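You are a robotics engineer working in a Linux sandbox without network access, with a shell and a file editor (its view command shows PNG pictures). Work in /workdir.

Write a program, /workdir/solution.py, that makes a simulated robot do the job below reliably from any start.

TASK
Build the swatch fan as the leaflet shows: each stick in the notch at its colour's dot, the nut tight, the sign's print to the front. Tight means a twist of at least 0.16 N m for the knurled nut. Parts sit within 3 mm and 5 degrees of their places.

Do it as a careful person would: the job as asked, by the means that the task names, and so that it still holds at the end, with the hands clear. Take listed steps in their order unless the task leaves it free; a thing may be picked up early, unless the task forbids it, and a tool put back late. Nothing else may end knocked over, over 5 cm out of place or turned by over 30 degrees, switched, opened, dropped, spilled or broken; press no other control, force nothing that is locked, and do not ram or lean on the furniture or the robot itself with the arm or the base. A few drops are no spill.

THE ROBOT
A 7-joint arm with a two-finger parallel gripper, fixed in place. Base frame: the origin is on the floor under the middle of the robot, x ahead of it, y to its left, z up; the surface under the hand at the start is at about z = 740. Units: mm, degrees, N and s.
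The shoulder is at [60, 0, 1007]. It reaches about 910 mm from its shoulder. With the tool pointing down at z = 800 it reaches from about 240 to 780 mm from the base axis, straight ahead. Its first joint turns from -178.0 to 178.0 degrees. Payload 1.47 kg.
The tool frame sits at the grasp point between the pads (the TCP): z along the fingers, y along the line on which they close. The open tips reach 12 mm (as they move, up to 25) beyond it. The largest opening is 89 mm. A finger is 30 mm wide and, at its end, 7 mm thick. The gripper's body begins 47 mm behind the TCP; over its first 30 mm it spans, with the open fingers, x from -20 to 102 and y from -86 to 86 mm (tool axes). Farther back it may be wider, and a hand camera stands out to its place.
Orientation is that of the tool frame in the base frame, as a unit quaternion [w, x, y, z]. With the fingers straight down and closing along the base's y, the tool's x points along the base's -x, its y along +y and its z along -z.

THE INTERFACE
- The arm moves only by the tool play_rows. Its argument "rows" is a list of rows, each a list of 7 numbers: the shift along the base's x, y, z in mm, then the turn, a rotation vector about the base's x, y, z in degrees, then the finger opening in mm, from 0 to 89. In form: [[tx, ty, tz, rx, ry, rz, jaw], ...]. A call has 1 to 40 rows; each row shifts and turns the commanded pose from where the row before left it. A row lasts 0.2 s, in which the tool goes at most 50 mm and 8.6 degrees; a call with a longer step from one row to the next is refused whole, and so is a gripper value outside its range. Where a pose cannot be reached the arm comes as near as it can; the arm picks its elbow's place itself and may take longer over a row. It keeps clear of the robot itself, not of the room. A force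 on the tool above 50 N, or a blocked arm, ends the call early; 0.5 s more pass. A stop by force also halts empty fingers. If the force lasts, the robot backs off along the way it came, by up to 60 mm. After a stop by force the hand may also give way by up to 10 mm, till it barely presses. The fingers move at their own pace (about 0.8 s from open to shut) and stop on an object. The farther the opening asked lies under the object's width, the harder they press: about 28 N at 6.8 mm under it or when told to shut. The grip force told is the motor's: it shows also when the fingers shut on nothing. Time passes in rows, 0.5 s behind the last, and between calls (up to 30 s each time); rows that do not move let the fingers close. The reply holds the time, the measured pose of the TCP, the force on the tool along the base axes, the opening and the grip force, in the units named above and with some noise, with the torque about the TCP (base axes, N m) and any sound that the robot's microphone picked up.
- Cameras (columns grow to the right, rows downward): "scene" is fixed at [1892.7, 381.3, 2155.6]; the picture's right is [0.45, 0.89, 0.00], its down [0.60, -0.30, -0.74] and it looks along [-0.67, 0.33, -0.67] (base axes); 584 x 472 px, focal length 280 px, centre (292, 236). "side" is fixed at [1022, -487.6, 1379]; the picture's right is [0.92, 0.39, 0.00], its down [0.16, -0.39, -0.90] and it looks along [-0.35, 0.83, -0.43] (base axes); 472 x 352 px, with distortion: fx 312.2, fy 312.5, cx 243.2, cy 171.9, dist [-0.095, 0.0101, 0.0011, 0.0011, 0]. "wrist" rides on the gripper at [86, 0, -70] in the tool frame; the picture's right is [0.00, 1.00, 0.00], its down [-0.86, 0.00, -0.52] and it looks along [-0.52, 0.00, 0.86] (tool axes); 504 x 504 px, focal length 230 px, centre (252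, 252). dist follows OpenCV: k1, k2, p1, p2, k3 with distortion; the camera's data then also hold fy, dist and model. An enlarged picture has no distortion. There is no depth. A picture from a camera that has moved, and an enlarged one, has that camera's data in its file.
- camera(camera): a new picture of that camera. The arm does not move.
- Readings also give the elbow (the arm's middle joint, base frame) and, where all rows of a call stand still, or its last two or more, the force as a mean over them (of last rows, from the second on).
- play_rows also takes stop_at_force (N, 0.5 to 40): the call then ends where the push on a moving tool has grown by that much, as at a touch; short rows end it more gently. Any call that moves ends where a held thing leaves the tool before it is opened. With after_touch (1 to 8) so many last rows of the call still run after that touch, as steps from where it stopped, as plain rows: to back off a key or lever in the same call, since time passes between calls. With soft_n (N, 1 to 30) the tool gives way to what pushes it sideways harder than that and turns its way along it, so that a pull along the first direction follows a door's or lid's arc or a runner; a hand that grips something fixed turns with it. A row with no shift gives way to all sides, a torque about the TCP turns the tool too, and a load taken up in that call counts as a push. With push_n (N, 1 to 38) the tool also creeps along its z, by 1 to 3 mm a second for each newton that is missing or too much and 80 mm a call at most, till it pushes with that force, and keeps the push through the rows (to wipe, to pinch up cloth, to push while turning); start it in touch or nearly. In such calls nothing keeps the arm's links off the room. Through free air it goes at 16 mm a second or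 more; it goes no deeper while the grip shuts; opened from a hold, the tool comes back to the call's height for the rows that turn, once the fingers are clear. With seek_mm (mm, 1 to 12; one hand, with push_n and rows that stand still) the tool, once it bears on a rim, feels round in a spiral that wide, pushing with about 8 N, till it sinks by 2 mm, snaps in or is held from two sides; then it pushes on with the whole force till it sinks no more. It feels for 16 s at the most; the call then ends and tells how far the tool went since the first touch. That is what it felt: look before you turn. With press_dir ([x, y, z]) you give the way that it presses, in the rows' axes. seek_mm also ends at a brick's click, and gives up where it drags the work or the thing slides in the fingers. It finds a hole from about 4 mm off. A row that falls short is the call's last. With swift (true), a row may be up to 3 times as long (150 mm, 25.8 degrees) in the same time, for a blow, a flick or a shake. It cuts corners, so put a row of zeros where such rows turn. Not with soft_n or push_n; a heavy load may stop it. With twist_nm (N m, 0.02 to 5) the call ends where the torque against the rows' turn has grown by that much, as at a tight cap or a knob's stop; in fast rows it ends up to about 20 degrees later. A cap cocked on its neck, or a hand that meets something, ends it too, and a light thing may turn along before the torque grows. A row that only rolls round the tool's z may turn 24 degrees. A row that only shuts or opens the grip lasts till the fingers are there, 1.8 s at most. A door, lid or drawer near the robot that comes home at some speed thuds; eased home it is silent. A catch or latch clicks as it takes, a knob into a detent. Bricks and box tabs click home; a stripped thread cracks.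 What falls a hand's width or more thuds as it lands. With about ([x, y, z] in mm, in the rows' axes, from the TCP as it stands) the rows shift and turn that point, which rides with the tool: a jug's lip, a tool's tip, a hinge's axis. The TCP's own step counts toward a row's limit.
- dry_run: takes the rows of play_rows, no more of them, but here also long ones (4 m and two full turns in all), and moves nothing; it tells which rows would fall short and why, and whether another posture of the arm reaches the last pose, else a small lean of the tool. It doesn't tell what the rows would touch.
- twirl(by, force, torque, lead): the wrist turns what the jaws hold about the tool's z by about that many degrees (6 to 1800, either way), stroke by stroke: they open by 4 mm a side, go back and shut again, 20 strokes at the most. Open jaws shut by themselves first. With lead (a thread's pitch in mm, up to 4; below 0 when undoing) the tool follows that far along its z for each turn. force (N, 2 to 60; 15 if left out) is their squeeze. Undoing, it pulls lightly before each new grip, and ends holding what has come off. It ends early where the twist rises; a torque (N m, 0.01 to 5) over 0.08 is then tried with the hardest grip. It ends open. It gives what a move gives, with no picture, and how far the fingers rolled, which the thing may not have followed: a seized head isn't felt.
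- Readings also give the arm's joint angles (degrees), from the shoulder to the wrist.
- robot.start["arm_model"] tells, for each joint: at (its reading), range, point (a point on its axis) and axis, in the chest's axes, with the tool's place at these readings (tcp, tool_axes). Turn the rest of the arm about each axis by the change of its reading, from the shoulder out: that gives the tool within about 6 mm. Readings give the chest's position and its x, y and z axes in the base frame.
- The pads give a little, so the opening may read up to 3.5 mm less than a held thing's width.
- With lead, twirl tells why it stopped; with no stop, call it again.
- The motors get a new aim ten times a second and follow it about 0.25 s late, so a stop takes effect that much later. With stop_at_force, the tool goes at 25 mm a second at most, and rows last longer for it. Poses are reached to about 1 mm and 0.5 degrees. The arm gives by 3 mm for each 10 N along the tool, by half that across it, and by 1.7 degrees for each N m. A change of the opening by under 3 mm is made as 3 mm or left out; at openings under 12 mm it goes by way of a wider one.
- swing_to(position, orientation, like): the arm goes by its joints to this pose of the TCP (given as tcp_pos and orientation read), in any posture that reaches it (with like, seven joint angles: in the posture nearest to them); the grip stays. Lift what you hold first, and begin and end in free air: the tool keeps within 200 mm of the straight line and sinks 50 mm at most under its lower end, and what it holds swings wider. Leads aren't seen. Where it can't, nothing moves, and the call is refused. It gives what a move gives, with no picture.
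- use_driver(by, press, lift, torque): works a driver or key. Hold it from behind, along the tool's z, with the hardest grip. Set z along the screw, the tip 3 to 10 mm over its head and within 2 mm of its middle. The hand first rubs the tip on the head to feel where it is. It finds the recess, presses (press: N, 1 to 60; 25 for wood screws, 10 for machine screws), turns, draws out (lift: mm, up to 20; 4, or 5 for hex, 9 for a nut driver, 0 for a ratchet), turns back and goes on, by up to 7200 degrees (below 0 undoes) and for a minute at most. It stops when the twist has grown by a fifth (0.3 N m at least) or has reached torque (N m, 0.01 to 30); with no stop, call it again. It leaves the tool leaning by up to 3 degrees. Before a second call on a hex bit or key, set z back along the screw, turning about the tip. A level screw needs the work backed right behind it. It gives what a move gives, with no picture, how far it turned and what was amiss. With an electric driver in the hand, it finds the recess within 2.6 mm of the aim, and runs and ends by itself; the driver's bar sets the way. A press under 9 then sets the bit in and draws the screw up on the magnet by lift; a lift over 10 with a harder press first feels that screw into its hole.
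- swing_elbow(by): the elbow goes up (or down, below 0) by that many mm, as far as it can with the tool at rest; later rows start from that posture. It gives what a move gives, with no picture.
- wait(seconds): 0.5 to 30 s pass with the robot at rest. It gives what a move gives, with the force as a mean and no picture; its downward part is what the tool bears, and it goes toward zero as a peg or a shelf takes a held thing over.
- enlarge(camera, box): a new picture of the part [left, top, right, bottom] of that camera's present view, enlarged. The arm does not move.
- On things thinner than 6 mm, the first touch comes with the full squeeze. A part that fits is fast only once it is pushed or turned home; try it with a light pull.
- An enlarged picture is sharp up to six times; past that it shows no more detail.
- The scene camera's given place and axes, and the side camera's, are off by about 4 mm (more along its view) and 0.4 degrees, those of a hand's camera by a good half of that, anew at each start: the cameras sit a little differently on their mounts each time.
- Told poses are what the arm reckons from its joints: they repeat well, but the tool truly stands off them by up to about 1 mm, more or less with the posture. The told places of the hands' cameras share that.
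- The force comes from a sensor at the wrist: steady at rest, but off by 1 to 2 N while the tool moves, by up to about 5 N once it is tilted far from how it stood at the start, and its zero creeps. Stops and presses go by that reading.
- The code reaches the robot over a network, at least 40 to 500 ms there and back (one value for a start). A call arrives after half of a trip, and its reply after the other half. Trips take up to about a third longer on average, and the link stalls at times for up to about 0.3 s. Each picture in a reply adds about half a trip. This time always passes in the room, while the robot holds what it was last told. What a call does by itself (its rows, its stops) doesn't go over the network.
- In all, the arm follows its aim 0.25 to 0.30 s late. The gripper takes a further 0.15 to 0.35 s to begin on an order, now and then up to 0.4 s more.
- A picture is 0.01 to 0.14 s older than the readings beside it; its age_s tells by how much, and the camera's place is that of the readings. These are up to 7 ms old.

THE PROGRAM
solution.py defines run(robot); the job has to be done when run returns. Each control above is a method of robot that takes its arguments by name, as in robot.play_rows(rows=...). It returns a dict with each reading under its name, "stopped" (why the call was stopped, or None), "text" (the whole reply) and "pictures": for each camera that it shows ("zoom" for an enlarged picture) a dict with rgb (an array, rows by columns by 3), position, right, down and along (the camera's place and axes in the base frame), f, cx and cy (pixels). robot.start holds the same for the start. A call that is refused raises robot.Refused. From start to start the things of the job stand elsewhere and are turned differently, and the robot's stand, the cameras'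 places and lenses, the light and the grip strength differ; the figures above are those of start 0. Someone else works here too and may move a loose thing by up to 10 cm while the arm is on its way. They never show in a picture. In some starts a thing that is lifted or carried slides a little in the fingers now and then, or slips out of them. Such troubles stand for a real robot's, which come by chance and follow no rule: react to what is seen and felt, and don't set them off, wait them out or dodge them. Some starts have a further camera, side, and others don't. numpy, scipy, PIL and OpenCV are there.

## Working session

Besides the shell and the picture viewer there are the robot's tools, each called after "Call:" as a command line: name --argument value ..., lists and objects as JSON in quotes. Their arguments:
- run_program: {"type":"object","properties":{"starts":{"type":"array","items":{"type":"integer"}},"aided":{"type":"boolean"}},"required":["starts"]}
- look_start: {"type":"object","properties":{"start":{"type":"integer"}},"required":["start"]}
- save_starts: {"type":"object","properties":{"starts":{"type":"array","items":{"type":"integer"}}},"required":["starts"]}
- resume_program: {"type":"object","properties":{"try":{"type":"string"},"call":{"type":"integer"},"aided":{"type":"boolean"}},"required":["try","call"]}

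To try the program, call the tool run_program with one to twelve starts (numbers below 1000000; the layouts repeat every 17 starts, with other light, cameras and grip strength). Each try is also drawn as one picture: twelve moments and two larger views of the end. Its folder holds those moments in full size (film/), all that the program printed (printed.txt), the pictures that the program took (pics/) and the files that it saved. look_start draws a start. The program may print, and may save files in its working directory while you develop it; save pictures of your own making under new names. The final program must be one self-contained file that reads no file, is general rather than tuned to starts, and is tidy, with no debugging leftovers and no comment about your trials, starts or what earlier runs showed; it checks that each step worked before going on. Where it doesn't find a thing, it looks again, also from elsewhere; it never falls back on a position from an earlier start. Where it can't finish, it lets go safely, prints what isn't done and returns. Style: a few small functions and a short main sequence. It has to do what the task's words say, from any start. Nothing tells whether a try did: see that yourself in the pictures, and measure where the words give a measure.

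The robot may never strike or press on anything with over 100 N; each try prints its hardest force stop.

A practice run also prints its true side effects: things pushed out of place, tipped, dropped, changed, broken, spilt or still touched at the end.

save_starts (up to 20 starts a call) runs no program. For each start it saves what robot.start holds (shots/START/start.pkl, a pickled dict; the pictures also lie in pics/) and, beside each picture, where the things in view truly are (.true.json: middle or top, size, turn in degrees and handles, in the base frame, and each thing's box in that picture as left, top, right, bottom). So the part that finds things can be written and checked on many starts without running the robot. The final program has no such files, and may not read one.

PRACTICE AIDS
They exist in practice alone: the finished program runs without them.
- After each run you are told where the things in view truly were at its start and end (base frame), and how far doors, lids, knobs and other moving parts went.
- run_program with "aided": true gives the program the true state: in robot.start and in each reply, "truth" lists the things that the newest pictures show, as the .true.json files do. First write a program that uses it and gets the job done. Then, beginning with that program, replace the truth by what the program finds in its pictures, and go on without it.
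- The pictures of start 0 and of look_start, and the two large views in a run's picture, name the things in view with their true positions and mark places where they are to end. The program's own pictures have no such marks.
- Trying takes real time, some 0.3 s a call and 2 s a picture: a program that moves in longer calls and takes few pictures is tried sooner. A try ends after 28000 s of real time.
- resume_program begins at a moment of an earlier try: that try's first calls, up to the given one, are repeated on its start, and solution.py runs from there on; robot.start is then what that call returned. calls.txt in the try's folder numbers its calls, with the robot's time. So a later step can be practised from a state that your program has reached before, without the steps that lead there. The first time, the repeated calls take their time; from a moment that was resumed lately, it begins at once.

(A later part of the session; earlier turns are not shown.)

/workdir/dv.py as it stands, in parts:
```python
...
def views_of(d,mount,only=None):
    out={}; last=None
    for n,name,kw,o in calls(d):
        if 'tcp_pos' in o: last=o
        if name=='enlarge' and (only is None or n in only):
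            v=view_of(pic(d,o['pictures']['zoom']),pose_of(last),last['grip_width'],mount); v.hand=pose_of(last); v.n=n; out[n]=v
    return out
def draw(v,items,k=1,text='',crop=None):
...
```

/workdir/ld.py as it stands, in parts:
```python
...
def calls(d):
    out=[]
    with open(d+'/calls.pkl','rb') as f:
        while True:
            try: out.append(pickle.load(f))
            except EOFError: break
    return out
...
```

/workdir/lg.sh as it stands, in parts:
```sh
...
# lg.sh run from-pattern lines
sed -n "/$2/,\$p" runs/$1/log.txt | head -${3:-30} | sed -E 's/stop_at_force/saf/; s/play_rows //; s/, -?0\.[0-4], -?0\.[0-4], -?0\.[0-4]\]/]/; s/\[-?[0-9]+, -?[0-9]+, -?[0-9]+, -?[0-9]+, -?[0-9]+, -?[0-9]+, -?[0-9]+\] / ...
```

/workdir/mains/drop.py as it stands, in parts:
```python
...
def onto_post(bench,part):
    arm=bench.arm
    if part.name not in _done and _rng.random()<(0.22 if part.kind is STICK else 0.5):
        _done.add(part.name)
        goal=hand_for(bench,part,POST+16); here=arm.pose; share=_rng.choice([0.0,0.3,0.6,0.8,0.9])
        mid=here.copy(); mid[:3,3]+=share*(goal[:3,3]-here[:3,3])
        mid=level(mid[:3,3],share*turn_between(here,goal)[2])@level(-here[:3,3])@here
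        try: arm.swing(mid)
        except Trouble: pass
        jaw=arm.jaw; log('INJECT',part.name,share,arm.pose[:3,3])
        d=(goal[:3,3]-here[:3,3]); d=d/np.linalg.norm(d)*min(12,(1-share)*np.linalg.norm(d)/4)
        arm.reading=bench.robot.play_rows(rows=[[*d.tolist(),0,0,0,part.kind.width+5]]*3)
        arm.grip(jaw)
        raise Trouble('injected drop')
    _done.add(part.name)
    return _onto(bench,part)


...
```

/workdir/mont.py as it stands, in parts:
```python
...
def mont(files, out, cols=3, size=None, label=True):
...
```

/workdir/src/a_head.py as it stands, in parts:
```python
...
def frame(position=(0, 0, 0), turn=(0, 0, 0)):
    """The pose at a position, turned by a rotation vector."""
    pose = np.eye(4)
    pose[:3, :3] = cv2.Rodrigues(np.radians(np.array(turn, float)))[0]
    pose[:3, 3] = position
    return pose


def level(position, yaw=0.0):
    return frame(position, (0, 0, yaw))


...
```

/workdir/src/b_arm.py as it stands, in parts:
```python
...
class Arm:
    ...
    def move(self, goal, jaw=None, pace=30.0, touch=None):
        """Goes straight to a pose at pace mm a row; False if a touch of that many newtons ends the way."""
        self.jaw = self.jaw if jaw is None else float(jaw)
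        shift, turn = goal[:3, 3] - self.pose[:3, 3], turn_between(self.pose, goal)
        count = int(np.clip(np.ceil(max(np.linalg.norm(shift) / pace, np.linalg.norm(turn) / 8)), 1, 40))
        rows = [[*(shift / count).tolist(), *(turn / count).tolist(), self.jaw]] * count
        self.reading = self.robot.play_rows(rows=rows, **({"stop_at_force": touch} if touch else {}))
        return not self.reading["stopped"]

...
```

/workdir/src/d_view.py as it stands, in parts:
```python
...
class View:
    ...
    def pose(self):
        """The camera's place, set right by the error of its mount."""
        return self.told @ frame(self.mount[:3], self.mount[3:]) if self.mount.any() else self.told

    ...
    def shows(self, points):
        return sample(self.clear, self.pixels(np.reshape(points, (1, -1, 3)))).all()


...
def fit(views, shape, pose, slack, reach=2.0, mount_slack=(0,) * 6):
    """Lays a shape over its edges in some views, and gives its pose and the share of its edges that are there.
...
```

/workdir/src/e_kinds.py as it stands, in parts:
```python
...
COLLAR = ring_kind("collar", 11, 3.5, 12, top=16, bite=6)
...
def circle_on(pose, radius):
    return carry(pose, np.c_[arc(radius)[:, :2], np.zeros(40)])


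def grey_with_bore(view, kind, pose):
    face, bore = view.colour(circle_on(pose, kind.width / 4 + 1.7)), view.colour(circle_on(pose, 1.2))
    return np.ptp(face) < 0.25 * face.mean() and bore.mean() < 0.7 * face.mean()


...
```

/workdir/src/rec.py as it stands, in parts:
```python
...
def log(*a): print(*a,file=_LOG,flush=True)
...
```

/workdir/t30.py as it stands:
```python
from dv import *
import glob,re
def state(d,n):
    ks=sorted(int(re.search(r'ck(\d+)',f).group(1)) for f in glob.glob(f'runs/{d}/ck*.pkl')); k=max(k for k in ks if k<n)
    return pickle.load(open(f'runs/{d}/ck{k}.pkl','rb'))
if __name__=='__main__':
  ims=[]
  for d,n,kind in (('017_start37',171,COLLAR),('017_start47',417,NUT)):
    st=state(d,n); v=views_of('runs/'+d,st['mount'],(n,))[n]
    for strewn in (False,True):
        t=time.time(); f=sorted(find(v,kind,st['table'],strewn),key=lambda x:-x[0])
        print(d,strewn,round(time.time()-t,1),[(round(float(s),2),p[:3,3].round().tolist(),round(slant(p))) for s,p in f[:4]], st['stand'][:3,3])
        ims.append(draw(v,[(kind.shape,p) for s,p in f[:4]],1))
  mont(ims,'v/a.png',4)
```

Call:
run_program --starts '[53,54,56,63,64,67,52,58,61,65]'

```text
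start 53: the program ran to its end; ended at 988 s after 433 calls; force stops 0; side effects: none; picture: runs/021_start53/film.png
truly, at the start (base frame, mm): swatch fan stand middle [498.0, 363.0, 787.0], turned 58.0 degrees; spacer collar middle [163.0, 489.0, 746.0], turned -49.0 degrees; white swatch stick middle [647.0, 210.0, 760.0], turned -32.0 degrees; beige swatch stick middle [289.0, 604.0, 760.0], turned -48.0 degrees; yellow swatch stick middle [762.0, 138.0, 760.0], turned -32.0 degrees; orange swatch stick middle [349.0, 537.0, 760.0], turned -48.0 degrees; red swatch stick middle [723.0, 162.0, 760.0], turned -32.0 degrees; pink swatch stick middle [229.0, 671.0, 760.0], turned -48.0 degrees; purple swatch stick middle [379.0, 503.0, 760.0], turned -48.0 degrees; blue swatch stick middle [800.0, 114.0, 760.0], turned -32.0 degrees; teal swatch stick middle [259.0, 638.0, 760.0], turned -48.0 degrees; green swatch stick middle [609.0, 234.0, 760.0], turned -32.0 degrees; brown swatch stick middle [319.0, 571.0, 760.0], turned -48.0 degrees; black swatch stick middle [685.0, 186.0, 760.0], turned -32.0 degrees; cover disc middle [223.0, 514.0, 759.0], turned -48.0 degrees; steel washer middle [276.0, 455.0, 761.0], turned -48.0 degrees
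truly, at the end (base frame, mm): swatch fan stand middle [499.0, 363.0, 787.0], turned 58.0 degrees; spacer collar middle [511.0, 355.0, 760.0], turned -105.0 degrees; white swatch stick middle [468.0, 308.0, 769.0], turned 138.0 degrees; beige swatch stick middle [457.0, 320.0, 773.0], turned 124.0 degrees; yellow swatch stick middle [450.0, 334.0, 777.0], turned 109.0 degrees; orange swatch stick middle [447.0, 350.0, 781.0], turned 95.0 degrees; red swatch stick middle [448.0, 366.0, 786.0], turned 80.0 degrees; pink swatch stick middle [452.0, 381.0, 790.0], turned 65.0 degrees; purple swatch stick middle [461.0, 395.0, 794.0], turned 51.0 degrees; blue swatch stick middle [472.0, 406.0, 798.0], turned 36.0 degrees; teal swatch stick middle [486.0, 415.0, 802.0], turned 22.0 degrees; green swatch stick middle [502.0, 419.0, 806.0], turned 7.0 degrees; brown swatch stick middle [518.0, 418.0, 810.0], turned -7.0 degrees; black swatch stick middle [535.0, 415.0, 814.0], turned -22.0 degrees; cover disc middle [511.0, 355.0, 816.0], turned 100.0 degrees; steel washer middle [510.0, 355.0, 819.0], turned -98.0 degrees
The swatch fan is built.

start 54: the program ran to its end; ended at 980 s after 460 calls; force stops 0; side effects: none; picture: runs/021_start54/film.png
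truly, at the start (base frame, mm): swatch fan stand middle [429.0, 327.0, 787.0], turned -50.0 degrees; spacer collar middle [52.0, 557.0, 750.0], turned 47.0 degrees; white swatch stick middle [620.0, 190.0, 760.0], turned -49.0 degrees; beige swatch stick middle [228.0, 554.0, 760.0], turned -44.0 degrees; yellow swatch stick middle [709.0, 89.0, 760.0], turned -49.0 degrees; orange swatch stick middle [292.0, 491.0, 760.0], turned -44.0 degrees; red swatch stick middle [679.0, 123.0, 760.0], turned -49.0 degrees; pink swatch stick middle [163.0, 617.0, 760.0], turned -44.0 degrees; purple swatch stick middle [325.0, 460.0, 760.0], turned -44.0 degrees; blue swatch stick middle [739.0, 55.0, 760.0], turned -49.0 degrees; teal swatch stick middle [195.0, 585.0, 760.0], turned -44.0 degrees; green swatch stick middle [590.0, 224.0, 760.0], turned -49.0 degrees; brown swatch stick middle [260.0, 523.0, 760.0], turned -44.0 degrees; black swatch stick middle [650.0, 156.0, 760.0], turned -49.0 degrees; cover disc middle [168.0, 460.0, 759.0], turned -44.0 degrees; steel washer middle [225.0, 404.0, 761.0], turned -44.0 degrees
truly, at the end (base frame, mm): swatch fan stand middle [429.0, 327.0, 787.0], turned -50.0 degrees; spacer collar middle [245.0, 331.0, 750.0], turned -3.0 degrees; white swatch stick middle [620.0, 190.0, 760.0], turned -49.0 degrees; beige swatch stick middle [228.0, 554.0, 760.0], turned -44.0 degrees; yellow swatch stick middle [709.0, 89.0, 760.0], turned -49.0 degrees; orange swatch stick middle [292.0, 491.0, 760.0], turned -44.0 degrees; red swatch stick middle [679.0, 123.0, 760.0], turned -49.0 degrees; pink swatch stick middle [163.0, 617.0, 760.0], turned -44.0 degrees; purple swatch stick middle [325.0, 460.0, 760.0], turned -44.0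 degrees; blue swatch stick middle [739.0, 55.0, 760.0], turned -49.0 degrees; teal swatch stick middle [195.0, 585.0, 760.0], turned -44.0 degrees; green swatch stick middle [591.0, 224.0, 760.0], turned -49.0 degrees; brown swatch stick middle [260.0, 523.0, 760.0], turned -44.0 degrees; black swatch stick middle [650.0, 156.0, 760.0], turned -49.0 degrees; cover disc middle [168.0, 460.0, 759.0], turned -44.0 degrees; shade sign middle [609.0, 37.0, 765.0], turned -49.0 degrees
Trouble with the collar: it is not to be found within reach
Trouble with the collar: the held thing left the tool; the commanded pose is now the measured one
Trouble with the collar: it is not to be found within reach
Trouble with the collar: the arm did not get there
Trouble with the collar: the arm did not get there
Trouble with the collar: something is in the fingers' way
Trouble with the collar: something is in the fingers' way
Trouble with the collar: something is in the fingers' way
Not done: the collar, the white stick, the beige stick, the yellow stick, the orange stick, the red stick, the pink stick, the purple stick, the blue stick, the teal stick, the green stick, the brown stick, the black stick, the cover disc, the washer, the nut, tightening the nut, the sign

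start 56: the program ran to its end; ended at 1183 s after 514 calls; force stops 0; side effects: none; picture: runs/021_start56/film.png
truly, at the start (base frame, mm): swatch fan stand middle [528.0, 294.0, 787.0], turned 26.0 degrees; spacer collar middle [184.0, 553.0, 746.0], turned 140.0 degrees; white swatch stick middle [730.0, 159.0, 760.0], turned -42.0 degrees; beige swatch stick middle [371.0, 567.0, 760.0], turned -44.0 degrees; yellow swatch stick middle [830.0, 68.0, 760.0], turned -42.0 degrees; orange swatch stick middle [436.0, 505.0, 760.0], turned -44.0 degrees; red swatch stick middle [797.0, 98.0, 760.0], turned -42.0 degrees; pink swatch stick middle [306.0, 630.0, 760.0], turned -44.0 degrees; purple swatch stick middle [468.0, 474.0, 760.0], turned -44.0 degrees; blue swatch stick middle [864.0, 38.0, 760.0], turned -42.0 degrees; teal swatch stick middle [339.0, 599.0, 760.0], turned -44.0 degrees; green swatch stick middle [696.0, 189.0, 760.0], turned -42.0 degrees; brown swatch stick middle [404.0, 536.0, 760.0], turned -44.0 degrees; black swatch stick middle [763.0, 129.0, 760.0], turned -42.0 degrees; cover disc middle [311.0, 473.0, 759.0], turned -44.0 degrees; steel washer middle [369.0, 418.0, 761.0], turned -44.0 degrees
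truly, at the end (base frame, mm): swatch fan stand middle [527.0, 294.0, 787.0], turned 25.0 degrees; spacer collar middle [533.0, 281.0, 760.0], turned 174.0 degrees; white swatch stick middle [473.0, 264.0, 769.0], turned 105.0 degrees; beige swatch stick middle [470.0, 280.0, 773.0], turned 90.0 degrees; yellow swatch stick middle [472.0, 296.0, 777.0], turned 76.0 degrees; orange swatch stick middle [477.0, 311.0, 781.0], turned 62.0 degrees; red swatch stick middle [488.0, 324.0, 785.0], turned 47.0 degrees; pink swatch stick middle [500.0, 334.0, 790.0], turned 32.0 degrees; purple swatch stick middle [513.0, 341.0, 794.0], turned 18.0 degrees; blue swatch stick middle [529.0, 345.0, 798.0], turned 3.0 degrees; teal swatch stick middle [546.0, 344.0, 802.0], turned -11.0 degrees; green swatch stick middle [560.0, 338.0, 806.0], turned -26.0 degrees; brown swatch stick middle [574.0, 329.0, 810.0], turned -40.0 degrees; black swatch stick middle [585.0, 317.0, 814.0], turned -55.0 degrees; cover disc middle [533.0, 281.0, 816.0], turned 71.0 degrees; steel washer middle [533.0, 281.0, 819.0], turned -154.0 degrees
Trouble with the blue stick: something is in the fingers' way
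The swatch fan is built.

start 63: the program ran to its end; ended at 1179 s after 539 calls; force stops 0; side effects: none; picture: runs/021_start63/film.png
truly, at the start (base frame, mm): swatch fan stand middle [370.0, 401.0, 787.0], turned -51.0 degrees; white swatch stick middle [540.0, 257.0, 760.0], turned -42.0 degrees; beige swatch stick middle [192.0, 710.0, 760.0], turned -46.0 degrees; yellow swatch stick middle [641.0, 167.0, 760.0], turned -42.0 degrees; orange swatch stick middle [254.0, 644.0, 760.0], turned -46.0 degrees; red swatch stick middle [607.0, 197.0, 760.0], turned -42.0 degrees; purple swatch stick middle [285.0, 612.0, 760.0], turned -46.0 degrees; blue swatch stick middle [674.0, 137.0, 760.0], turned -42.0 degrees; teal swatch stick middle [161.0, 742.0, 760.0], turned -46.0 degrees; green swatch stick middle [506.0, 287.0, 760.0], turned -42.0 degrees; brown swatch stick middle [223.0, 677.0, 760.0], turned -46.0 degrees; black swatch stick middle [573.0, 227.0, 760.0], turned -42.0 degrees; shade sign middle [547.0, 104.0, 765.0], turned -42.0 degrees; knurled nut middle [461.0, 180.0, 755.0], turned -42.0 degrees; right swatch fan board middle [572.0, 192.0, 750.0], turned -42.0 degrees; nail oil middle [568.0, 128.0, 593.0], turned -45.0 degrees
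truly, at the end (base frame, mm): swatch fan stand middle [370.0, 400.0, 787.0], turned -51.0 degrees; spacer collar middle [358.0, 392.0, 760.0], turned 63.0 degrees; white swatch stick middle [328.0, 447.0, 769.0], turned 29.0 degrees; beige swatch stick middle [344.0, 454.0, 773.0], turned 14.0 degrees; yellow swatch stick middle [359.0, 455.0, 777.0], turned 0.0 degrees; orange swatch stick middle [375.0, 452.0, 781.0], turned -15.0 degrees; red swatch stick middle [390.0, 447.0, 786.0], turned -30.0 degrees; pink swatch stick middle [403.0, 437.0, 790.0], turned -44.0 degrees; purple swatch stick middle [412.0, 425.0, 794.0], turned -58.0 degrees; blue swatch stick middle [419.0, 410.0, 798.0], turned -73.0 degrees; teal swatch stick middle [422.0, 394.0, 802.0], turned -88.0 degrees; green swatch stick middle [420.0, 378.0, 806.0], turned -102.0 degrees; brown swatch stick middle [415.0, 363.0, 810.0], turned -117.0 degrees; black swatch stick middle [406.0, 350.0, 814.0], turned -131.0 degrees; cover disc middle [358.0, 391.0, 816.0], turned -93.0 degrees; steel washer middle [359.0, 391.0, 819.0], turned -68.0 degrees
truly, parts that move: pink mailer front wall turns from 90 (shut) to 0 (open) degrees: 0 at the start, 0 to 0 on the way, 0 at the end; pink mailer left front ear turns from 90 (shut) to 0 (open) degrees: -0 at the start, -0 to -0 on the way, -0 at the end; pink mailer right front ear turns from 90 (shut) to 0 (open) degrees: -0 at the start, -0 to -0 on the way, -0 at the end
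Trouble with the nut: its hole does not find the post
Trouble with the sign: it slipped from the fingers
The swatch fan is built.

start 64: the program ran to its end; ended at 1085 s after 455 calls; force stops 0; side effects: none; picture: runs/021_start64/film.png
truly, at the start (base frame, mm): swatch fan stand middle [507.0, -88.0, 787.0], turned -170.0 degrees; spacer collar middle [359.0, 236.0, 754.0], turned -143.0 degrees; white swatch stick middle [492.0, -357.0, 760.0], turned -86.0 degrees; beige swatch stick middle [485.0, 194.0, 760.0], turned -90.0 degrees; yellow swatch stick middle [500.0, -492.0, 760.0], turned -86.0 degrees; orange swatch stick middle [485.0, 104.0, 760.0], turned -90.0 degrees; red swatch stick middle [497.0, -447.0, 760.0], turned -86.0 degrees; pink swatch stick middle [484.0, 284.0, 760.0], turned -90.0 degrees; purple swatch stick middle [485.0, 59.0, 760.0], turned -90.0 degrees; blue swatch stick middle [503.0, -537.0, 760.0], turned -86.0 degrees; teal swatch stick middle [484.0, 239.0, 760.0], turned -90.0 degrees; green swatch stick middle [489.0, -312.0, 760.0], turned -86.0 degrees; brown swatch stick middle [485.0, 149.0, 760.0], turned -90.0 degrees; black swatch stick middle [495.0, -402.0, 760.0], turned -86.0 degrees; cover disc middle [375.0, 171.0, 759.0], turned -90.0 degrees; steel washer middle [376.0, 91.0, 761.0], turned -90.0 degrees
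truly, at the end (base frame, mm): swatch fan stand middle [506.0, -87.0, 787.0], turned -170.0 degrees; spacer collar middle [503.0, -73.0, 760.0], turned -57.0 degrees; white swatch stick middle [568.0, -73.0, 769.0], turned -90.0 degrees; beige swatch stick middle [566.0, -89.0, 773.0], turned -105.0 degrees; yellow swatch stick middle [559.0, -104.0, 777.0], turned -120.0 degrees; orange swatch stick middle [550.0, -117.0, 781.0], turned -134.0 degrees; red swatch stick middle [538.0, -127.0, 785.0], turned -149.0 degrees; pink swatch stick middle [522.0, -135.0, 790.0], turned -163.0 degrees; purple swatch stick middle [507.0, -137.0, 794.0], turned -178.0 degrees; blue swatch stick middle [491.0, -135.0, 798.0], turned 168.0 degrees; teal swatch stick middle [475.0, -131.0, 802.0], turned 153.0 degrees; green swatch stick middle [463.0, -121.0, 806.0], turned 139.0 degrees; brown swatch stick middle [452.0, -110.0, 810.0], turned 124.0 degrees; black swatch stick middle [445.0, -95.0, 814.0], turned 110.0 degrees; cover disc middle [504.0, -73.0, 816.0], turned 38.0 degrees; shade sign middle [493.0, -14.0, 771.0], turned -170.0 degrees
The swatch fan is built.

start 67: the program ran to its end; ended at 1100 s after 521 calls; force stops 0; side effects: none; picture: runs/021_start67/film.png
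truly, at the start (base frame, mm): swatch fan stand middle [536.0, 302.0, 787.0], turned 144.0 degrees; spacer collar middle [143.0, 516.0, 754.0], turned -62.0 degrees; white swatch stick middle [722.0, 145.0, 760.0], turned -43.0 degrees; beige swatch stick middle [297.0, 551.0, 760.0], turned -39.0 degrees; yellow swatch stick middle [821.0, 53.0, 760.0], turned -43.0 degrees; orange swatch stick middle [368.0, 495.0, 760.0], turned -39.0 degrees; red swatch stick middle [788.0, 83.0, 760.0], turned -43.0 degrees; pink swatch stick middle [227.0, 607.0, 760.0], turned -39.0 degrees; purple swatch stick middle [403.0, 467.0, 760.0], turned -39.0 degrees; blue swatch stick middle [853.0, 22.0, 760.0], turned -43.0 degrees; teal swatch stick middle [262.0, 579.0, 760.0], turned -39.0 degrees; green swatch stick middle [689.0, 175.0, 760.0], turned -43.0 degrees; brown swatch stick middle [332.0, 523.0, 760.0], turned -39.0 degrees; black swatch stick middle [755.0, 114.0, 760.0], turned -43.0 degrees; cover disc middle [246.0, 451.0, 759.0], turned -39.0 degrees; steel washer middle [309.0, 401.0, 761.0], turned -39.0 degrees
truly, at the end (base frame, mm): swatch fan stand middle [453.0, 282.0, 787.0], turned 141.0 degrees; spacer collar middle [462.0, 292.0, 760.0], turned 120.0 degrees; white swatch stick middle [504.0, 245.0, 769.0], turned -139.0 degrees; beige swatch stick middle [490.0, 235.0, 773.0], turned -154.0 degrees; yellow swatch stick middle [475.0, 231.0, 777.0], turned -168.0 degrees; orange swatch stick middle [459.0, 229.0, 781.0], turned 177.0 degrees; red swatch stick middle [443.0, 232.0, 785.0], turned 163.0 degrees; pink swatch stick middle [428.0, 239.0, 790.0], turned 148.0 degrees; purple swatch stick middle [416.0, 248.0, 794.0], turned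 134.0 degrees; blue swatch stick middle [406.0, 262.0, 798.0], turned 119.0 degrees; teal swatch stick middle [400.0, 277.0, 802.0], turned 104.0 degrees; green swatch stick middle [399.0, 293.0, 806.0], turned 90.0 degrees; brown swatch stick middle [400.0, 309.0, 810.0], turned 76.0 degrees; black swatch stick middle [407.0, 323.0, 814.0], turned 61.0 degrees; cover disc middle [462.0, 293.0, 816.0], turned -16.0 degrees; steel washer middle [462.0, 293.0, 819.0], turned 17.0 degrees
Trouble with the stand: it is no longer where it was seen
The swatch fan is built.

start 52: the program ran to its end; ended at 1039 s after 493 calls; force stops 0; side effects: none; picture: runs/021_start52/film.png
truly, at the start (base frame, mm): swatch fan stand middle [482.0, 333.0, 787.0], turned -49.0 degrees; spacer collar middle [422.0, 580.0, 746.0], turned -108.0 degrees; white swatch stick middle [652.0, 144.0, 760.0], turned -25.0 degrees; beige swatch stick middle [273.0, 549.0, 760.0], turned -48.0 degrees; yellow swatch stick middle [774.0, 87.0, 760.0], turned -25.0 degrees; orange swatch stick middle [333.0, 482.0, 760.0], turned -48.0 degrees; red swatch stick middle [733.0, 106.0, 760.0], turned -25.0 degrees; pink swatch stick middle [212.0, 615.0, 760.0], turned -48.0 degrees; purple swatch stick middle [363.0, 448.0, 760.0], turned -48.0 degrees; blue swatch stick middle [815.0, 68.0, 760.0], turned -25.0 degrees; teal swatch stick middle [243.0, 582.0, 760.0], turned -48.0 degrees; green swatch stick middle [611.0, 164.0, 760.0], turned -25.0 degrees; brown swatch stick middle [303.0, 515.0, 760.0], turned -48.0 degrees; black swatch stick middle [693.0, 125.0, 760.0], turned -25.0 degrees; cover disc middle [207.0, 458.0, 759.0], turned -48.0 degrees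; steel washer middle [260.0, 399.0, 761.0], turned -48.0 degrees
truly, at the end (base frame, mm): swatch fan stand middle [481.0, 333.0, 787.0], turned -49.0 degrees; spacer collar middle [471.0, 323.0, 760.0], turned -27.0 degrees; white swatch stick middle [437.0, 378.0, 769.0], turned 31.0 degrees; beige swatch stick middle [452.0, 384.0, 773.0], turned 17.0 degrees; yellow swatch stick middle [468.0, 387.0, 777.0], turned 2.0 degrees; orange swatch stick middle [485.0, 385.0, 781.0], turned -12.0 degrees; red swatch stick middle [500.0, 380.0, 786.0], turned -27.0 degrees; pink swatch stick middle [513.0, 371.0, 790.0], turned -42.0 degrees; purple swatch stick middle [523.0, 358.0, 794.0], turned -56.0 degrees; blue swatch stick middle [530.0, 345.0, 798.0], turned -71.0 degrees; teal swatch stick middle [534.0, 329.0, 802.0], turned -85.0 degrees; green swatch stick middle [533.0, 312.0, 806.0], turned -100.0 degrees; brown swatch stick middle [528.0, 298.0, 810.0], turned -114.0 degrees; black swatch stick middle [521.0, 284.0, 814.0], turned -129.0 degrees; cover disc middle [471.0, 324.0, 816.0], turned -163.0 degrees; steel washer middle [471.0, 324.0, 819.0], turned -119.0 degrees
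Trouble with the collar: the fingers missed it
Trouble with the cover disc: it slipped from the fingers
The swatch fan is built.

start 58: the program ran to its end; ended at 966 s after 457 calls; force stops 0; side effects: none; picture: runs/021_start58/film.png
truly, at the start (base frame, mm): swatch fan stand middle [475.0, -28.0, 787.0], turned -13.0 degrees; spacer collar middle [348.0, 207.0, 751.0], turned 23.0 degrees; white swatch stick middle [492.0, -262.0, 760.0], turned -94.0 degrees; beige swatch stick middle [492.0, 286.0, 760.0], turned -86.0 degrees; yellow swatch stick middle [484.0, -396.0, 760.0], turned -94.0 degrees; orange swatch stick middle [498.0, 196.0, 760.0], turned -86.0 degrees; red swatch stick middle [486.0, -352.0, 760.0], turned -94.0 degrees; pink swatch stick middle [487.0, 376.0, 760.0], turned -86.0 degrees; purple swatch stick middle [500.0, 151.0, 760.0], turned -86.0 degrees; blue swatch stick middle [481.0, -441.0, 760.0], turned -94.0 degrees; teal swatch stick middle [489.0, 331.0, 760.0], turned -86.0 degrees; green swatch stick middle [495.0, -217.0, 760.0], turned -94.0 degrees; brown swatch stick middle [495.0, 241.0, 760.0], turned -86.0 degrees; black swatch stick middle [489.0, -307.0, 760.0], turned -94.0 degrees; cover disc middle [384.0, 257.0, 759.0], turned -86.0 degrees; steel washer middle [389.0, 177.0, 761.0], turned -86.0 degrees
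truly, at the end (base frame, mm): swatch fan stand middle [475.0, -28.0, 787.0], turned -13.0 degrees; spacer collar middle [471.0, -42.0, 760.0], turned -69.0 degrees; white swatch stick middle [412.0, -17.0, 769.0], turned 68.0 degrees; beige swatch stick middle [420.0, -4.0, 773.0], turned 53.0 degrees; yellow swatch stick middle [432.0, 8.0, 777.0], turned 38.0 degrees; orange swatch stick middle [446.0, 17.0, 781.0], turned 24.0 degrees; red swatch stick middle [461.0, 20.0, 785.0], turned 9.0 degrees; pink swatch stick middle [478.0, 21.0, 790.0], turned -5.0 degrees; purple swatch stick middle [493.0, 18.0, 794.0], turned -20.0 degrees; blue swatch stick middle [507.0, 11.0, 798.0], turned -35.0 degrees; teal swatch stick middle [519.0, 0.0, 802.0], turned -49.0 degrees; green swatch stick middle [528.0, -13.0, 806.0], turned -64.0 degrees; brown swatch stick middle [534.0, -28.0, 810.0], turned -78.0 degrees; black swatch stick middle [535.0, -45.0, 814.0], turned -93.0 degrees; cover disc middle [471.0, -42.0, 816.0], turned 174.0 degrees; shade sign middle [458.0, -100.0, 771.0], turned -13.0 degrees
The swatch fan is built.

start 61: the program ran to its end; ended at 920 s after 439 calls; force stops 0; side effects: none; picture: runs/021_start61/film.png
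truly, at the start (base frame, mm): swatch fan stand middle [354.0, 324.0, 787.0], turned 70.0 degrees; spacer collar middle [-10.0, 579.0, 746.0], turned 110.0 degrees; white swatch stick middle [565.0, 212.0, 760.0], turned -40.0 degrees; beige swatch stick middle [202.0, 630.0, 760.0], turned -45.0 degrees; yellow swatch stick middle [669.0, 126.0, 760.0], turned -40.0 degrees; orange swatch stick middle [266.0, 567.0, 760.0], turned -45.0 degrees; red swatch stick middle [634.0, 154.0, 760.0], turned -40.0 degrees; pink swatch stick middle [138.0, 694.0, 760.0], turned -45.0 degrees; purple swatch stick middle [298.0, 535.0, 760.0], turned -45.0 degrees; blue swatch stick middle [703.0, 97.0, 760.0], turned -40.0 degrees; teal swatch stick middle [170.0, 662.0, 760.0], turned -45.0 degrees; green swatch stick middle [531.0, 241.0, 760.0], turned -40.0 degrees; brown swatch stick middle [234.0, 599.0, 760.0], turned -45.0 degrees; black swatch stick middle [600.0, 183.0, 760.0], turned -40.0 degrees; cover disc middle [141.0, 537.0, 759.0], turned -45.0 degrees; steel washer middle [198.0, 480.0, 761.0], turned -45.0 degrees
truly, at the end (base frame, mm): swatch fan stand middle [354.0, 324.0, 787.0], turned 70.0 degrees; spacer collar middle [367.0, 319.0, 760.0], turned -103.0 degrees; white swatch stick middle [335.0, 265.0, 769.0], turned 150.0 degrees; beige swatch stick middle [323.0, 275.0, 773.0], turned 135.0 degrees; yellow swatch stick middle [313.0, 287.0, 777.0], turned 121.0 degrees; orange swatch stick middle [307.0, 302.0, 781.0], turned 106.0 degrees; red swatch stick middle [304.0, 318.0, 785.0], turned 92.0 degrees; pink swatch stick middle [305.0, 333.0, 790.0], turned 77.0 degrees; purple swatch stick middle [311.0, 348.0, 794.0], turned 62.0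 degrees; blue swatch stick middle [319.0, 362.0, 798.0], turned 48.0 degrees; teal swatch stick middle [332.0, 372.0, 802.0], turned 33.0 degrees; green swatch stick middle [347.0, 379.0, 806.0], turned 19.0 degrees; brown swatch stick middle [362.0, 382.0, 810.0], turned 4.0 degrees; black swatch stick middle [379.0, 381.0, 814.0], turned -10.0 degrees; cover disc middle [368.0, 319.0, 816.0], turned 88.0 degrees; shade sign middle [424.0, 298.0, 771.0], turned 70.0 degrees
The swatch fan is built.

start 65: the program ran to its end; ended at 943 s after 412 calls; force stops 0; side effects: none; picture: runs/021_start65/film.png
truly, at the start (base frame, mm): swatch fan stand middle [409.0, 385.0, 787.0], turned -50.0 degrees; spacer collar middle [51.0, 643.0, 746.0], turned -137.0 degrees; white swatch stick middle [599.0, 253.0, 760.0], turned -42.0 degrees; beige swatch stick middle [238.0, 635.0, 760.0], turned -46.0 degrees; yellow swatch stick middle [700.0, 163.0, 760.0], turned -42.0 degrees; orange swatch stick middle [301.0, 570.0, 760.0], turned -46.0 degrees; red swatch stick middle [666.0, 193.0, 760.0], turned -42.0 degrees; pink swatch stick middle [175.0, 699.0, 760.0], turned -46.0 degrees; purple swatch stick middle [332.0, 538.0, 760.0], turned -46.0 degrees; blue swatch stick middle [733.0, 132.0, 760.0], turned -42.0 degrees; teal swatch stick middle [207.0, 667.0, 760.0], turned -46.0 degrees; green swatch stick middle [566.0, 283.0, 760.0], turned -42.0 degrees; brown swatch stick middle [269.0, 602.0, 760.0], turned -46.0 degrees; black swatch stick middle [633.0, 223.0, 760.0], turned -42.0 degrees; cover disc middle [175.0, 542.0, 759.0], turned -46.0 degrees; steel washer middle [231.0, 485.0, 761.0], turned -46.0 degrees
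truly, at the end (base frame, mm): swatch fan stand middle [408.0, 385.0, 787.0], turned -50.0 degrees; spacer collar middle [398.0, 375.0, 760.0], turned -94.0 degrees; white swatch stick middle [365.0, 431.0, 769.0], turned 30.0 degrees; beige swatch stick middle [380.0, 437.0, 773.0], turned 15.0 degrees; yellow swatch stick middle [396.0, 440.0, 777.0], turned 1.0 degrees; orange swatch stick middle [412.0, 437.0, 781.0], turned -14.0 degrees; red swatch stick middle [428.0, 431.0, 785.0], turned -28.0 degrees; pink swatch stick middle [440.0, 423.0, 790.0], turned -43.0 degrees; purple swatch stick middle [451.0, 410.0, 794.0], turned -57.0 degrees; blue swatch stick middle [458.0, 396.0, 798.0], turned -72.0 degrees; teal swatch stick middle [461.0, 380.0, 802.0], turned -86.0 degrees; green swatch stick middle [460.0, 363.0, 806.0], turned -101.0 degrees; brown swatch stick middle [455.0, 348.0, 810.0], turned -115.0 degrees; black swatch stick middle [446.0, 335.0, 814.0], turned -130.0 degrees; cover disc middle [398.0, 375.0, 816.0], turned 57.0 degrees; steel washer middle [397.0, 376.0, 819.0], turned -151.0 degrees
The swatch fan is built.
```

```bash
cd /workdir; grep -nE "TROUBLE|^sight|^guess" runs/021_start54/log.txt | sed -E 's/array//g; s/, \(0\.[0-9]+, \(\[.*$//' | cut -c1-130 | head -90
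```

```text
46:guess 0.68 [297.3  391.19 781.9 ] 7 True
52:sight collar None [297.93 390.78 775.95] [(0.32, ([283.58, 411.44, 749.98]), -2.8, 11)
57:guess 0.66 [523.99 105.14 752.55] 10 True
63:sight collar None [524.61 104.25 746.65] [(0.41, ([514.68, 122.23, 769.01]), 40.0, 28)
68:guess 0.64 [321.94 356.49 810.18] 10 True
74:sight collar None [322.81 355.94 804.26] []
79:guess 0.61 [511.09  92.6  782.03] 6 True
85:sight collar None [510.92  93.15 776.05] [(0.43, ([520.84, 122.09, 782.34]), 59.8, 24)
90:guess 0.63 [519.06 199.97 781.88] 7 True
96:sight collar None [518.62 200.6  775.93] [(0.43, ([542.04, 181.93, 760.36]), -0.0, 1)
101:guess 0.62 [508.69 129.31 781.86] 30 True
107:sight collar None [510.03 126.64 776.66] [(0.46, ([515.11, 121.04, 767.8 ]), 0.2, 26)
112:guess 0.61 [164.56 526.7  781.61] 81 True
119:sight collar None [160.06 530.55 782.56] [(0.45, ([150.67, 539.25, 760.46]), 0.0, 1)
124:guess 0.61 [487.11 227.59 810.24] 10 True
131:sight collar None [486.46 228.38 804.33] [(0.3, ([497.72, 230.05, 754.84]), 141.2, 58)
136:guess 0.6 [230.83 399.96 781.47] 25 True
143:sight collar None [233.32 399.54 776.03] [(0.27, ([282.45, 413.37, 759.01]), -2.5, 27)
148:TROUBLE the collar it is not to be found within reach
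149:guess 0.59 [646.88  60.48 781.92] 13 True
156:sight collar None [646.17  61.61 776.07] [(0.46, ([631.28,  81.12, 760.56]), -0.0, 0)
161:guess 0.54 [491.86 137.74 781.92] 5 True
167:sight collar None [492.27 137.34 775.95] [(0.4, ([515.77, 124.29, 774.15]), 20.3, 28)
172:guess 0.57 [200.24 497.55 782.06] 12 True
179:sight collar None [201.46 497.26 776.19] [(0.41, ([215.36, 476.54, 760.81]), 0.0, 1)
184:guess 0.89 [ 56.58 552.14 750.97] 89 True
190:sight collar None [ 52.16 556.2  751.11] [(0.84, ([ 55.63, 553.07, 749.04]), 140.8, 90)
200:TROUBLE the collar the held thing left the tool; the commanded pose is now the measured one
209:guess 0.58 [253.82 306.85 781.43] 42 True
215:sight collar None [251.91 303.29 777.  ] []
220:guess 0.57 [508.94 332.29 752.27] 70 True
227:sight collar None [509.28 326.66 750.22] [(0.24, ([487.77, 298.05, 743.08]), 59.9, 32)
232:guess 0.55 [254.35 425.44 781.24] 12 True
238:sight collar None [254.78 424.27 775.37] [(0.46, ([279.92, 413.68, 760.5 ]), 0.0, 1)
243:guess 0.54 [620.22  95.19 781.37] 13 True
250:sight collar None [620.09  96.55 775.53] [(0.46, ([631.42,  81.3 , 760.31]), -0.0, 2)
255:guess 0.54 [469.22 392.96 752.03] 73 True
261:sight collar None [464.49 396.19 750.24] [(0.33, ([447.76, 374.13, 754.09]), -120.0, 44)
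266:guess 0.54 [397.27 403.99 781.57] 19 True
272:sight collar None [395.31 403.82 775.9 ] [(0.31, ([385.42, 395.41, 750.77]), 19.8, 39)
277:guess 0.61 [282.78 468.12 781.46] 89 True
283:sight collar None [278.33 472.15 781.34] [(0.35, ([246.12, 444.17, 757.81]), -0.0, 1)
288:guess 0.53 [431.43 398.37 809.28] 78 True
294:sight collar None [425.59 398.97 808.07] [(0.32, ([442.18, 404.09, 808.36]), 0.9, 84)
299:guess 0.51 [451.92 402.65 753.03] 74 True
305:sight collar None [457.27 400.51 751.38] [(0.29, ([448.89, 374.78, 756.86]), -120.1, 44)
310:TROUBLE the collar it is not to be found within reach
318:guess 0.68 [243.77 323.84 752.01] 40 True
324:sight collar None [241.87 320.5  747.4 ] []
329:guess 0.51 [375.86 393.28 781.79] 26 True
335:sight collar None [373.75 391.78 776.37] [(0.41, ([390.96, 408.94, 749.79]), -59.1, 75)
340:guess 0.5 [-70.99 235.26 781.69] 90 True
344:TROUBLE the collar the arm did not get there
355:guess 0.5 [430.91 225.59 807.64] 48 True
362:sight collar None [427.31 228.24 803.64] [(0.32, ([403.01, 239.08, 749.43]), 116.7, 81)
367:guess 0.66 [505.87 124.4  782.25] 24 True
375:sight collar None [507.14 122.35 776.76] [(0.31, ([500.4 , 138.54, 781.99]), -59.4, 84)
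382:guess 0.5 [336.24 333.64 810.17] 27 True
388:sight collar None [336.16 330.91 804.83] [(0.3, ([345.27, 301.43, 746.48]), 80.0, 25)
393:guess 0.49 [292.28 372.27 809.81] 84 True
399:sight collar None [289.29 377.43 810.42] [(0.27, ([297.85, 369.1 , 752.68]), -38.7, 59)
404:guess 0.48 [-112.93  217.84  753.96] 44 True
408:TROUBLE the collar the arm did not get there
418:guess 0.7 [244.62 323.82 752.04] 39 True
424:sight collar None [242.75 320.52 747.39] [(0.33, ([244.87, 324.38, 751.97]), 60.4, 67)
429:guess 0.63 [253.98 307.06 781.07] 42 True
435:sight collar None [252.15 303.5  776.6 ] []
472:guess 0.58 [583.53 127.38 781.35] 12 True
479:sight collar None [582.83 128.36 775.47] [(0.45, ([571.57, 148.88, 760.31]), 0.0, 1)
484:guess 0.58 [568.08 129.2  781.54] 85 True
490:sight collar None [567.95 135.17 782.09] [(0.57, ([540.2 , 191.44, 748.25]), 1.6, 34)
495:TROUBLE the collar something is in the fingers' way
506:guess 0.58 [568.08 129.2  781.54] 85 True
513:sight collar None [567.95 135.17 782.09] [(0.56, ([540.3 , 192.8 , 746.98]), -1.4, 34)
518:TROUBLE the collar something is in the fingers' way
529:guess 0.58 [568.08 129.2  781.54] 85 True
536:sight collar None [567.95 135.17 782.09] [(0.59, ([540.85, 190.68, 750.72]), 1.8, 34)
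542:TROUBLE the collar something is in the fingers' way
```

```bash
cd /workdir && sed -n '186,208p' runs/021_start54/log.txt | sed -E 's/stop_at_force/saf/; s/play_rows //; s/\[-?[0-9]+, -?[0-9]+, -?[0-9]+, -?[0-9]+, -?[0-9]+, -?[0-9]+, -?[0-9]+\] //; s/the force on the tool changed by as much.*/touch/; s/.rows.: //; s/s\/[0-9]+ /s /' | grep -v ^sight | cut -c1-150; cat > t33.py <<'E'
from t30 import *
d='021_start54'; st=state(d,100); ims=[]
L=open(f'runs/{d}/log.txt').read().split('\n'); n0=int(re.match(r'#(\d+)',L[200]).group(1))
ns=[n for n,name,kw,o in calls('runs/'+d) if name=='enlarge']
vs=views_of('runs/'+d,st['mount'],ns)
for mid,rng in (((52,557,750),[n for n in ns if n<30]),((245,331,750),[n for n in ns if n>n0][:3]+[n for n in ns if abs(n-int(re.match(r'#(\d+)',L[319]).group(1)))<4])):
    mid=np.array(mid,float)
    for n in rng:
        v=vs[n]
        if v.shows(mid): ims.append(draw(v,[],1,f'{n} {(v.pose[:3,3]-mid).round()}',(mid,45)))
mont(ims,'v/a.png',5)
E
python t33.py
```

```text
#154 319.4s {(2, [0.0, 0.0, 0.0, 0.0, 0.0, 0.0], 34.0)} [51.7, 556.0, 874.8] F [0.3, -0.1, 0.4] w 33.9 0.0 
#155 enlarge {'box': [209, 176, 293, 260]}
#156 322.1s swing_to {} [52.0, 555.9, 874.6] F [0.9, -0.6, 0.0] w 33.9 0.0 
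#157 enlarge {'box': [210, 176, 294, 260]}
#158 325.6s swing_to {} [50.9, 556.9, 874.7] F [0.1, 0.0, 0.0] w 33.9 0.2 
#159 329.6s {(17, [0.4, 0.3, -84.4, 0.0, 0.0, -0.1], 34.0), 'saf': 5} [51.6, 556.6, 789.6] F [0.3, 0.1, 0.4] w 33.9 0.1 
#160 332.8s {(13, [-0.3, 0.6, -19.3, 0.0, 0.0, -0.1], 34.0), 'saf': 3} [51.5, 556.7, 769.8] F [0.2, 0.0, 0.3] w 33.9 0.0 
#161 334.8s {(2, [0.0, 0.0, 0.0, 0.0, 0.0, 0.0], 14.0)} [51.3, 556.9, 770.9] F [0.1, -0.4, 2.8] w 20.3 16.9 
#162 336.2s {(4, [0.0, 0.0, 16.0, 0.0, 0.0, 0.0], 14.0)} [51.5, 556.6, 786.1] F [0.2, 0.1, -0.1] w 20.3 16.8 
#163 338.0s {(5, [0.0, 0.0, 134.9, 0.0, 0.0, 0.0], 14.0)} [51.3, 557.0, 921.7] F [0.4, 0.2, 0.1] w 20.3 16.5 
#164 340.2s swing_to {} [148.1, 471.7, 924.8] F [0.0, -0.1, 0.0] w 20.3 16.6 
#165 342.3s swing_to {} [243.7, 387.4, 928.1] F [0.0, 0.2, -0.1] w 20.3 16.6 
#166 344.3s swing_to {} [331.7, 311.6, 931.0] F [-0.3, 0.2, -0.1] w 13.6 0.1 heard: thud | stopped: the held thing left the tool; the commanded pose i
TROUBLE the collar the held thing left the tool; the commanded pose is now the measured one
#167 345.9s {(2, [0.0, 0.0, 0.0, 0.0, 0.0, 0.0], 0.0)} [331.4, 311.9, 931.0] F [0.2, -0.2, 0.1] w 0.0 22.8 
#168 347.4s swing_to {} [328.9, 204.1, 960.8] F [0.4, 0.5, -0.1] w 0.0 22.6 
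#169 348.7s swing_to {} [325.5, 96.9, 989.6] F [0.3, 0.4, 0.2] w 0.0 23.4 
#170 enlarge {'box': [26, 24, 284, 282]}
#171 350.3s swing_to {} [282.8, 264.6, 989.6] F [-0.2, 0.0, 0.3] w 0.0 22.7 
#172 enlarge {'box': [98, 0, 403, 305]}
#173 352.0s swing_to {} [111.5, 277.9, 989.7] F [0.4, 0.0, 0.1] w 0.0 22.9 
#174 enlarge {'box': [217, 25, 474, 282]}
```

View /workdir/v/a.png

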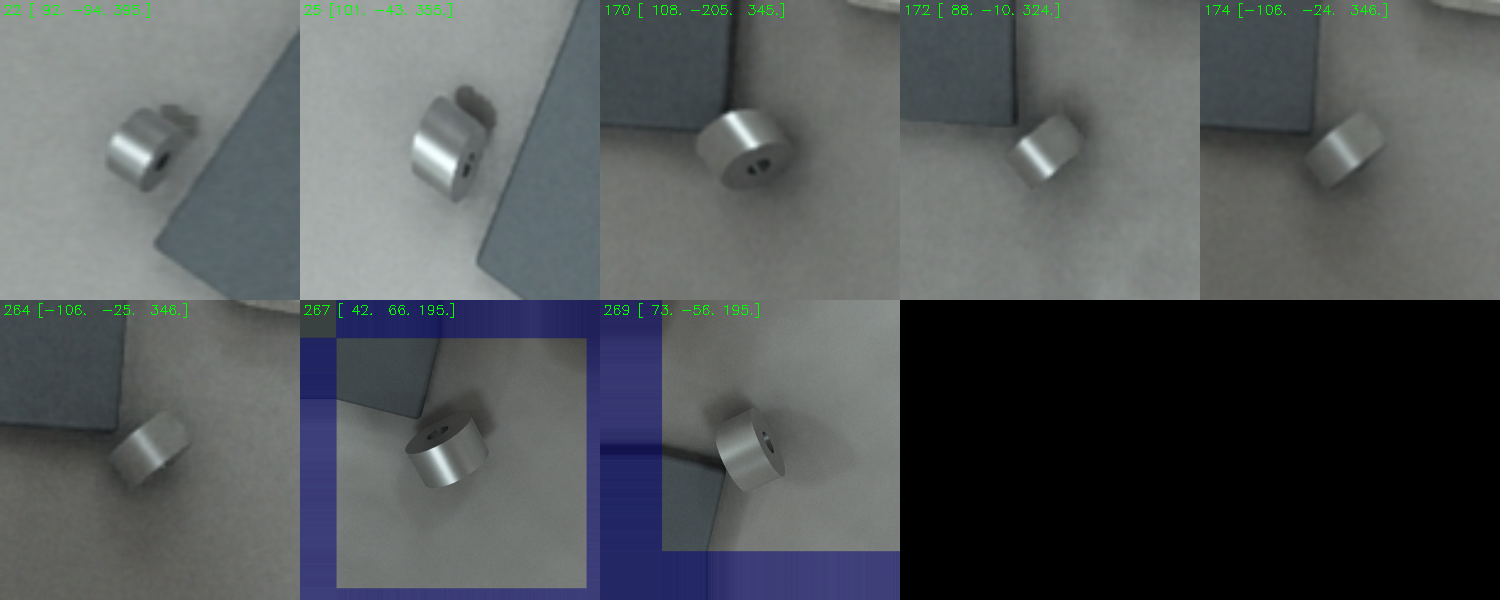

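```bash
cd /workdir && cat > t34.py <<'E'
from t30 import *
def cases():
    out=[]
    for d,mid,lo,hi in (('013_start3',(52,557,750),0,30),('016_start37',(52,557,750),0,30),('017_start37',(52,557,750),0,30),('021_start54',(52,557,750),0,30),
                    ('013_start7',(348,207,751),0,30),('016_start41',(348,207,751),0,30),('021_start58',(348,207,751),0,30),
                    ('021_start54',(245,331,750),168,175),('021_start54',(245,331,750),240,265),('017_start37',(441,310,764),170,172),('017_start39',(564,313,764),55,58)):
        try: st=state(d,max(lo,90))
        except Exception as e: print(d,e); continue
        ns=[n for n,name,kw,o in calls('runs/'+d) if name=='enlarge' and lo<=n<=hi and kw['box'][2]-kw['box'][0]>200]
        if lo==0: ns=ns[:16]
        out.append((d,np.array(mid,float),st,list(views_of('runs/'+d,st['mount'],ns).values())))
    return out
if __name__=='__main__':
  ims=[]
  for d,mid,st,vs in cases():
    for v in vs:
        if v.shows(circle_on(frame(mid),14)):
            rests=[level(mid,yaw)@frame(turn=(0,90,0))@frame((0,0,6)) for yaw in range(0,360,15)]
            p,s=max((fit([v],COLLAR.shape,r,(4,4,4,10,10,0)) for r in rests),key=lambda r:r[1])
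            e=v.pose[:3,3]-mid
            ims.append(cv2.resize(draw(v,[],1,f'{d[1:3]}_{d[9:]} {v.n} {s:.2f} f{abs(e@p[:3,2])/np.linalg.norm(e):.2f} g{int(grey_with_bore(v,COLLAR,p))}',(mid,28)),(200,200)))
  print(len(ims)); mont(ims,'v/a.png',9)
E
python t34.py
```

```text
29
```

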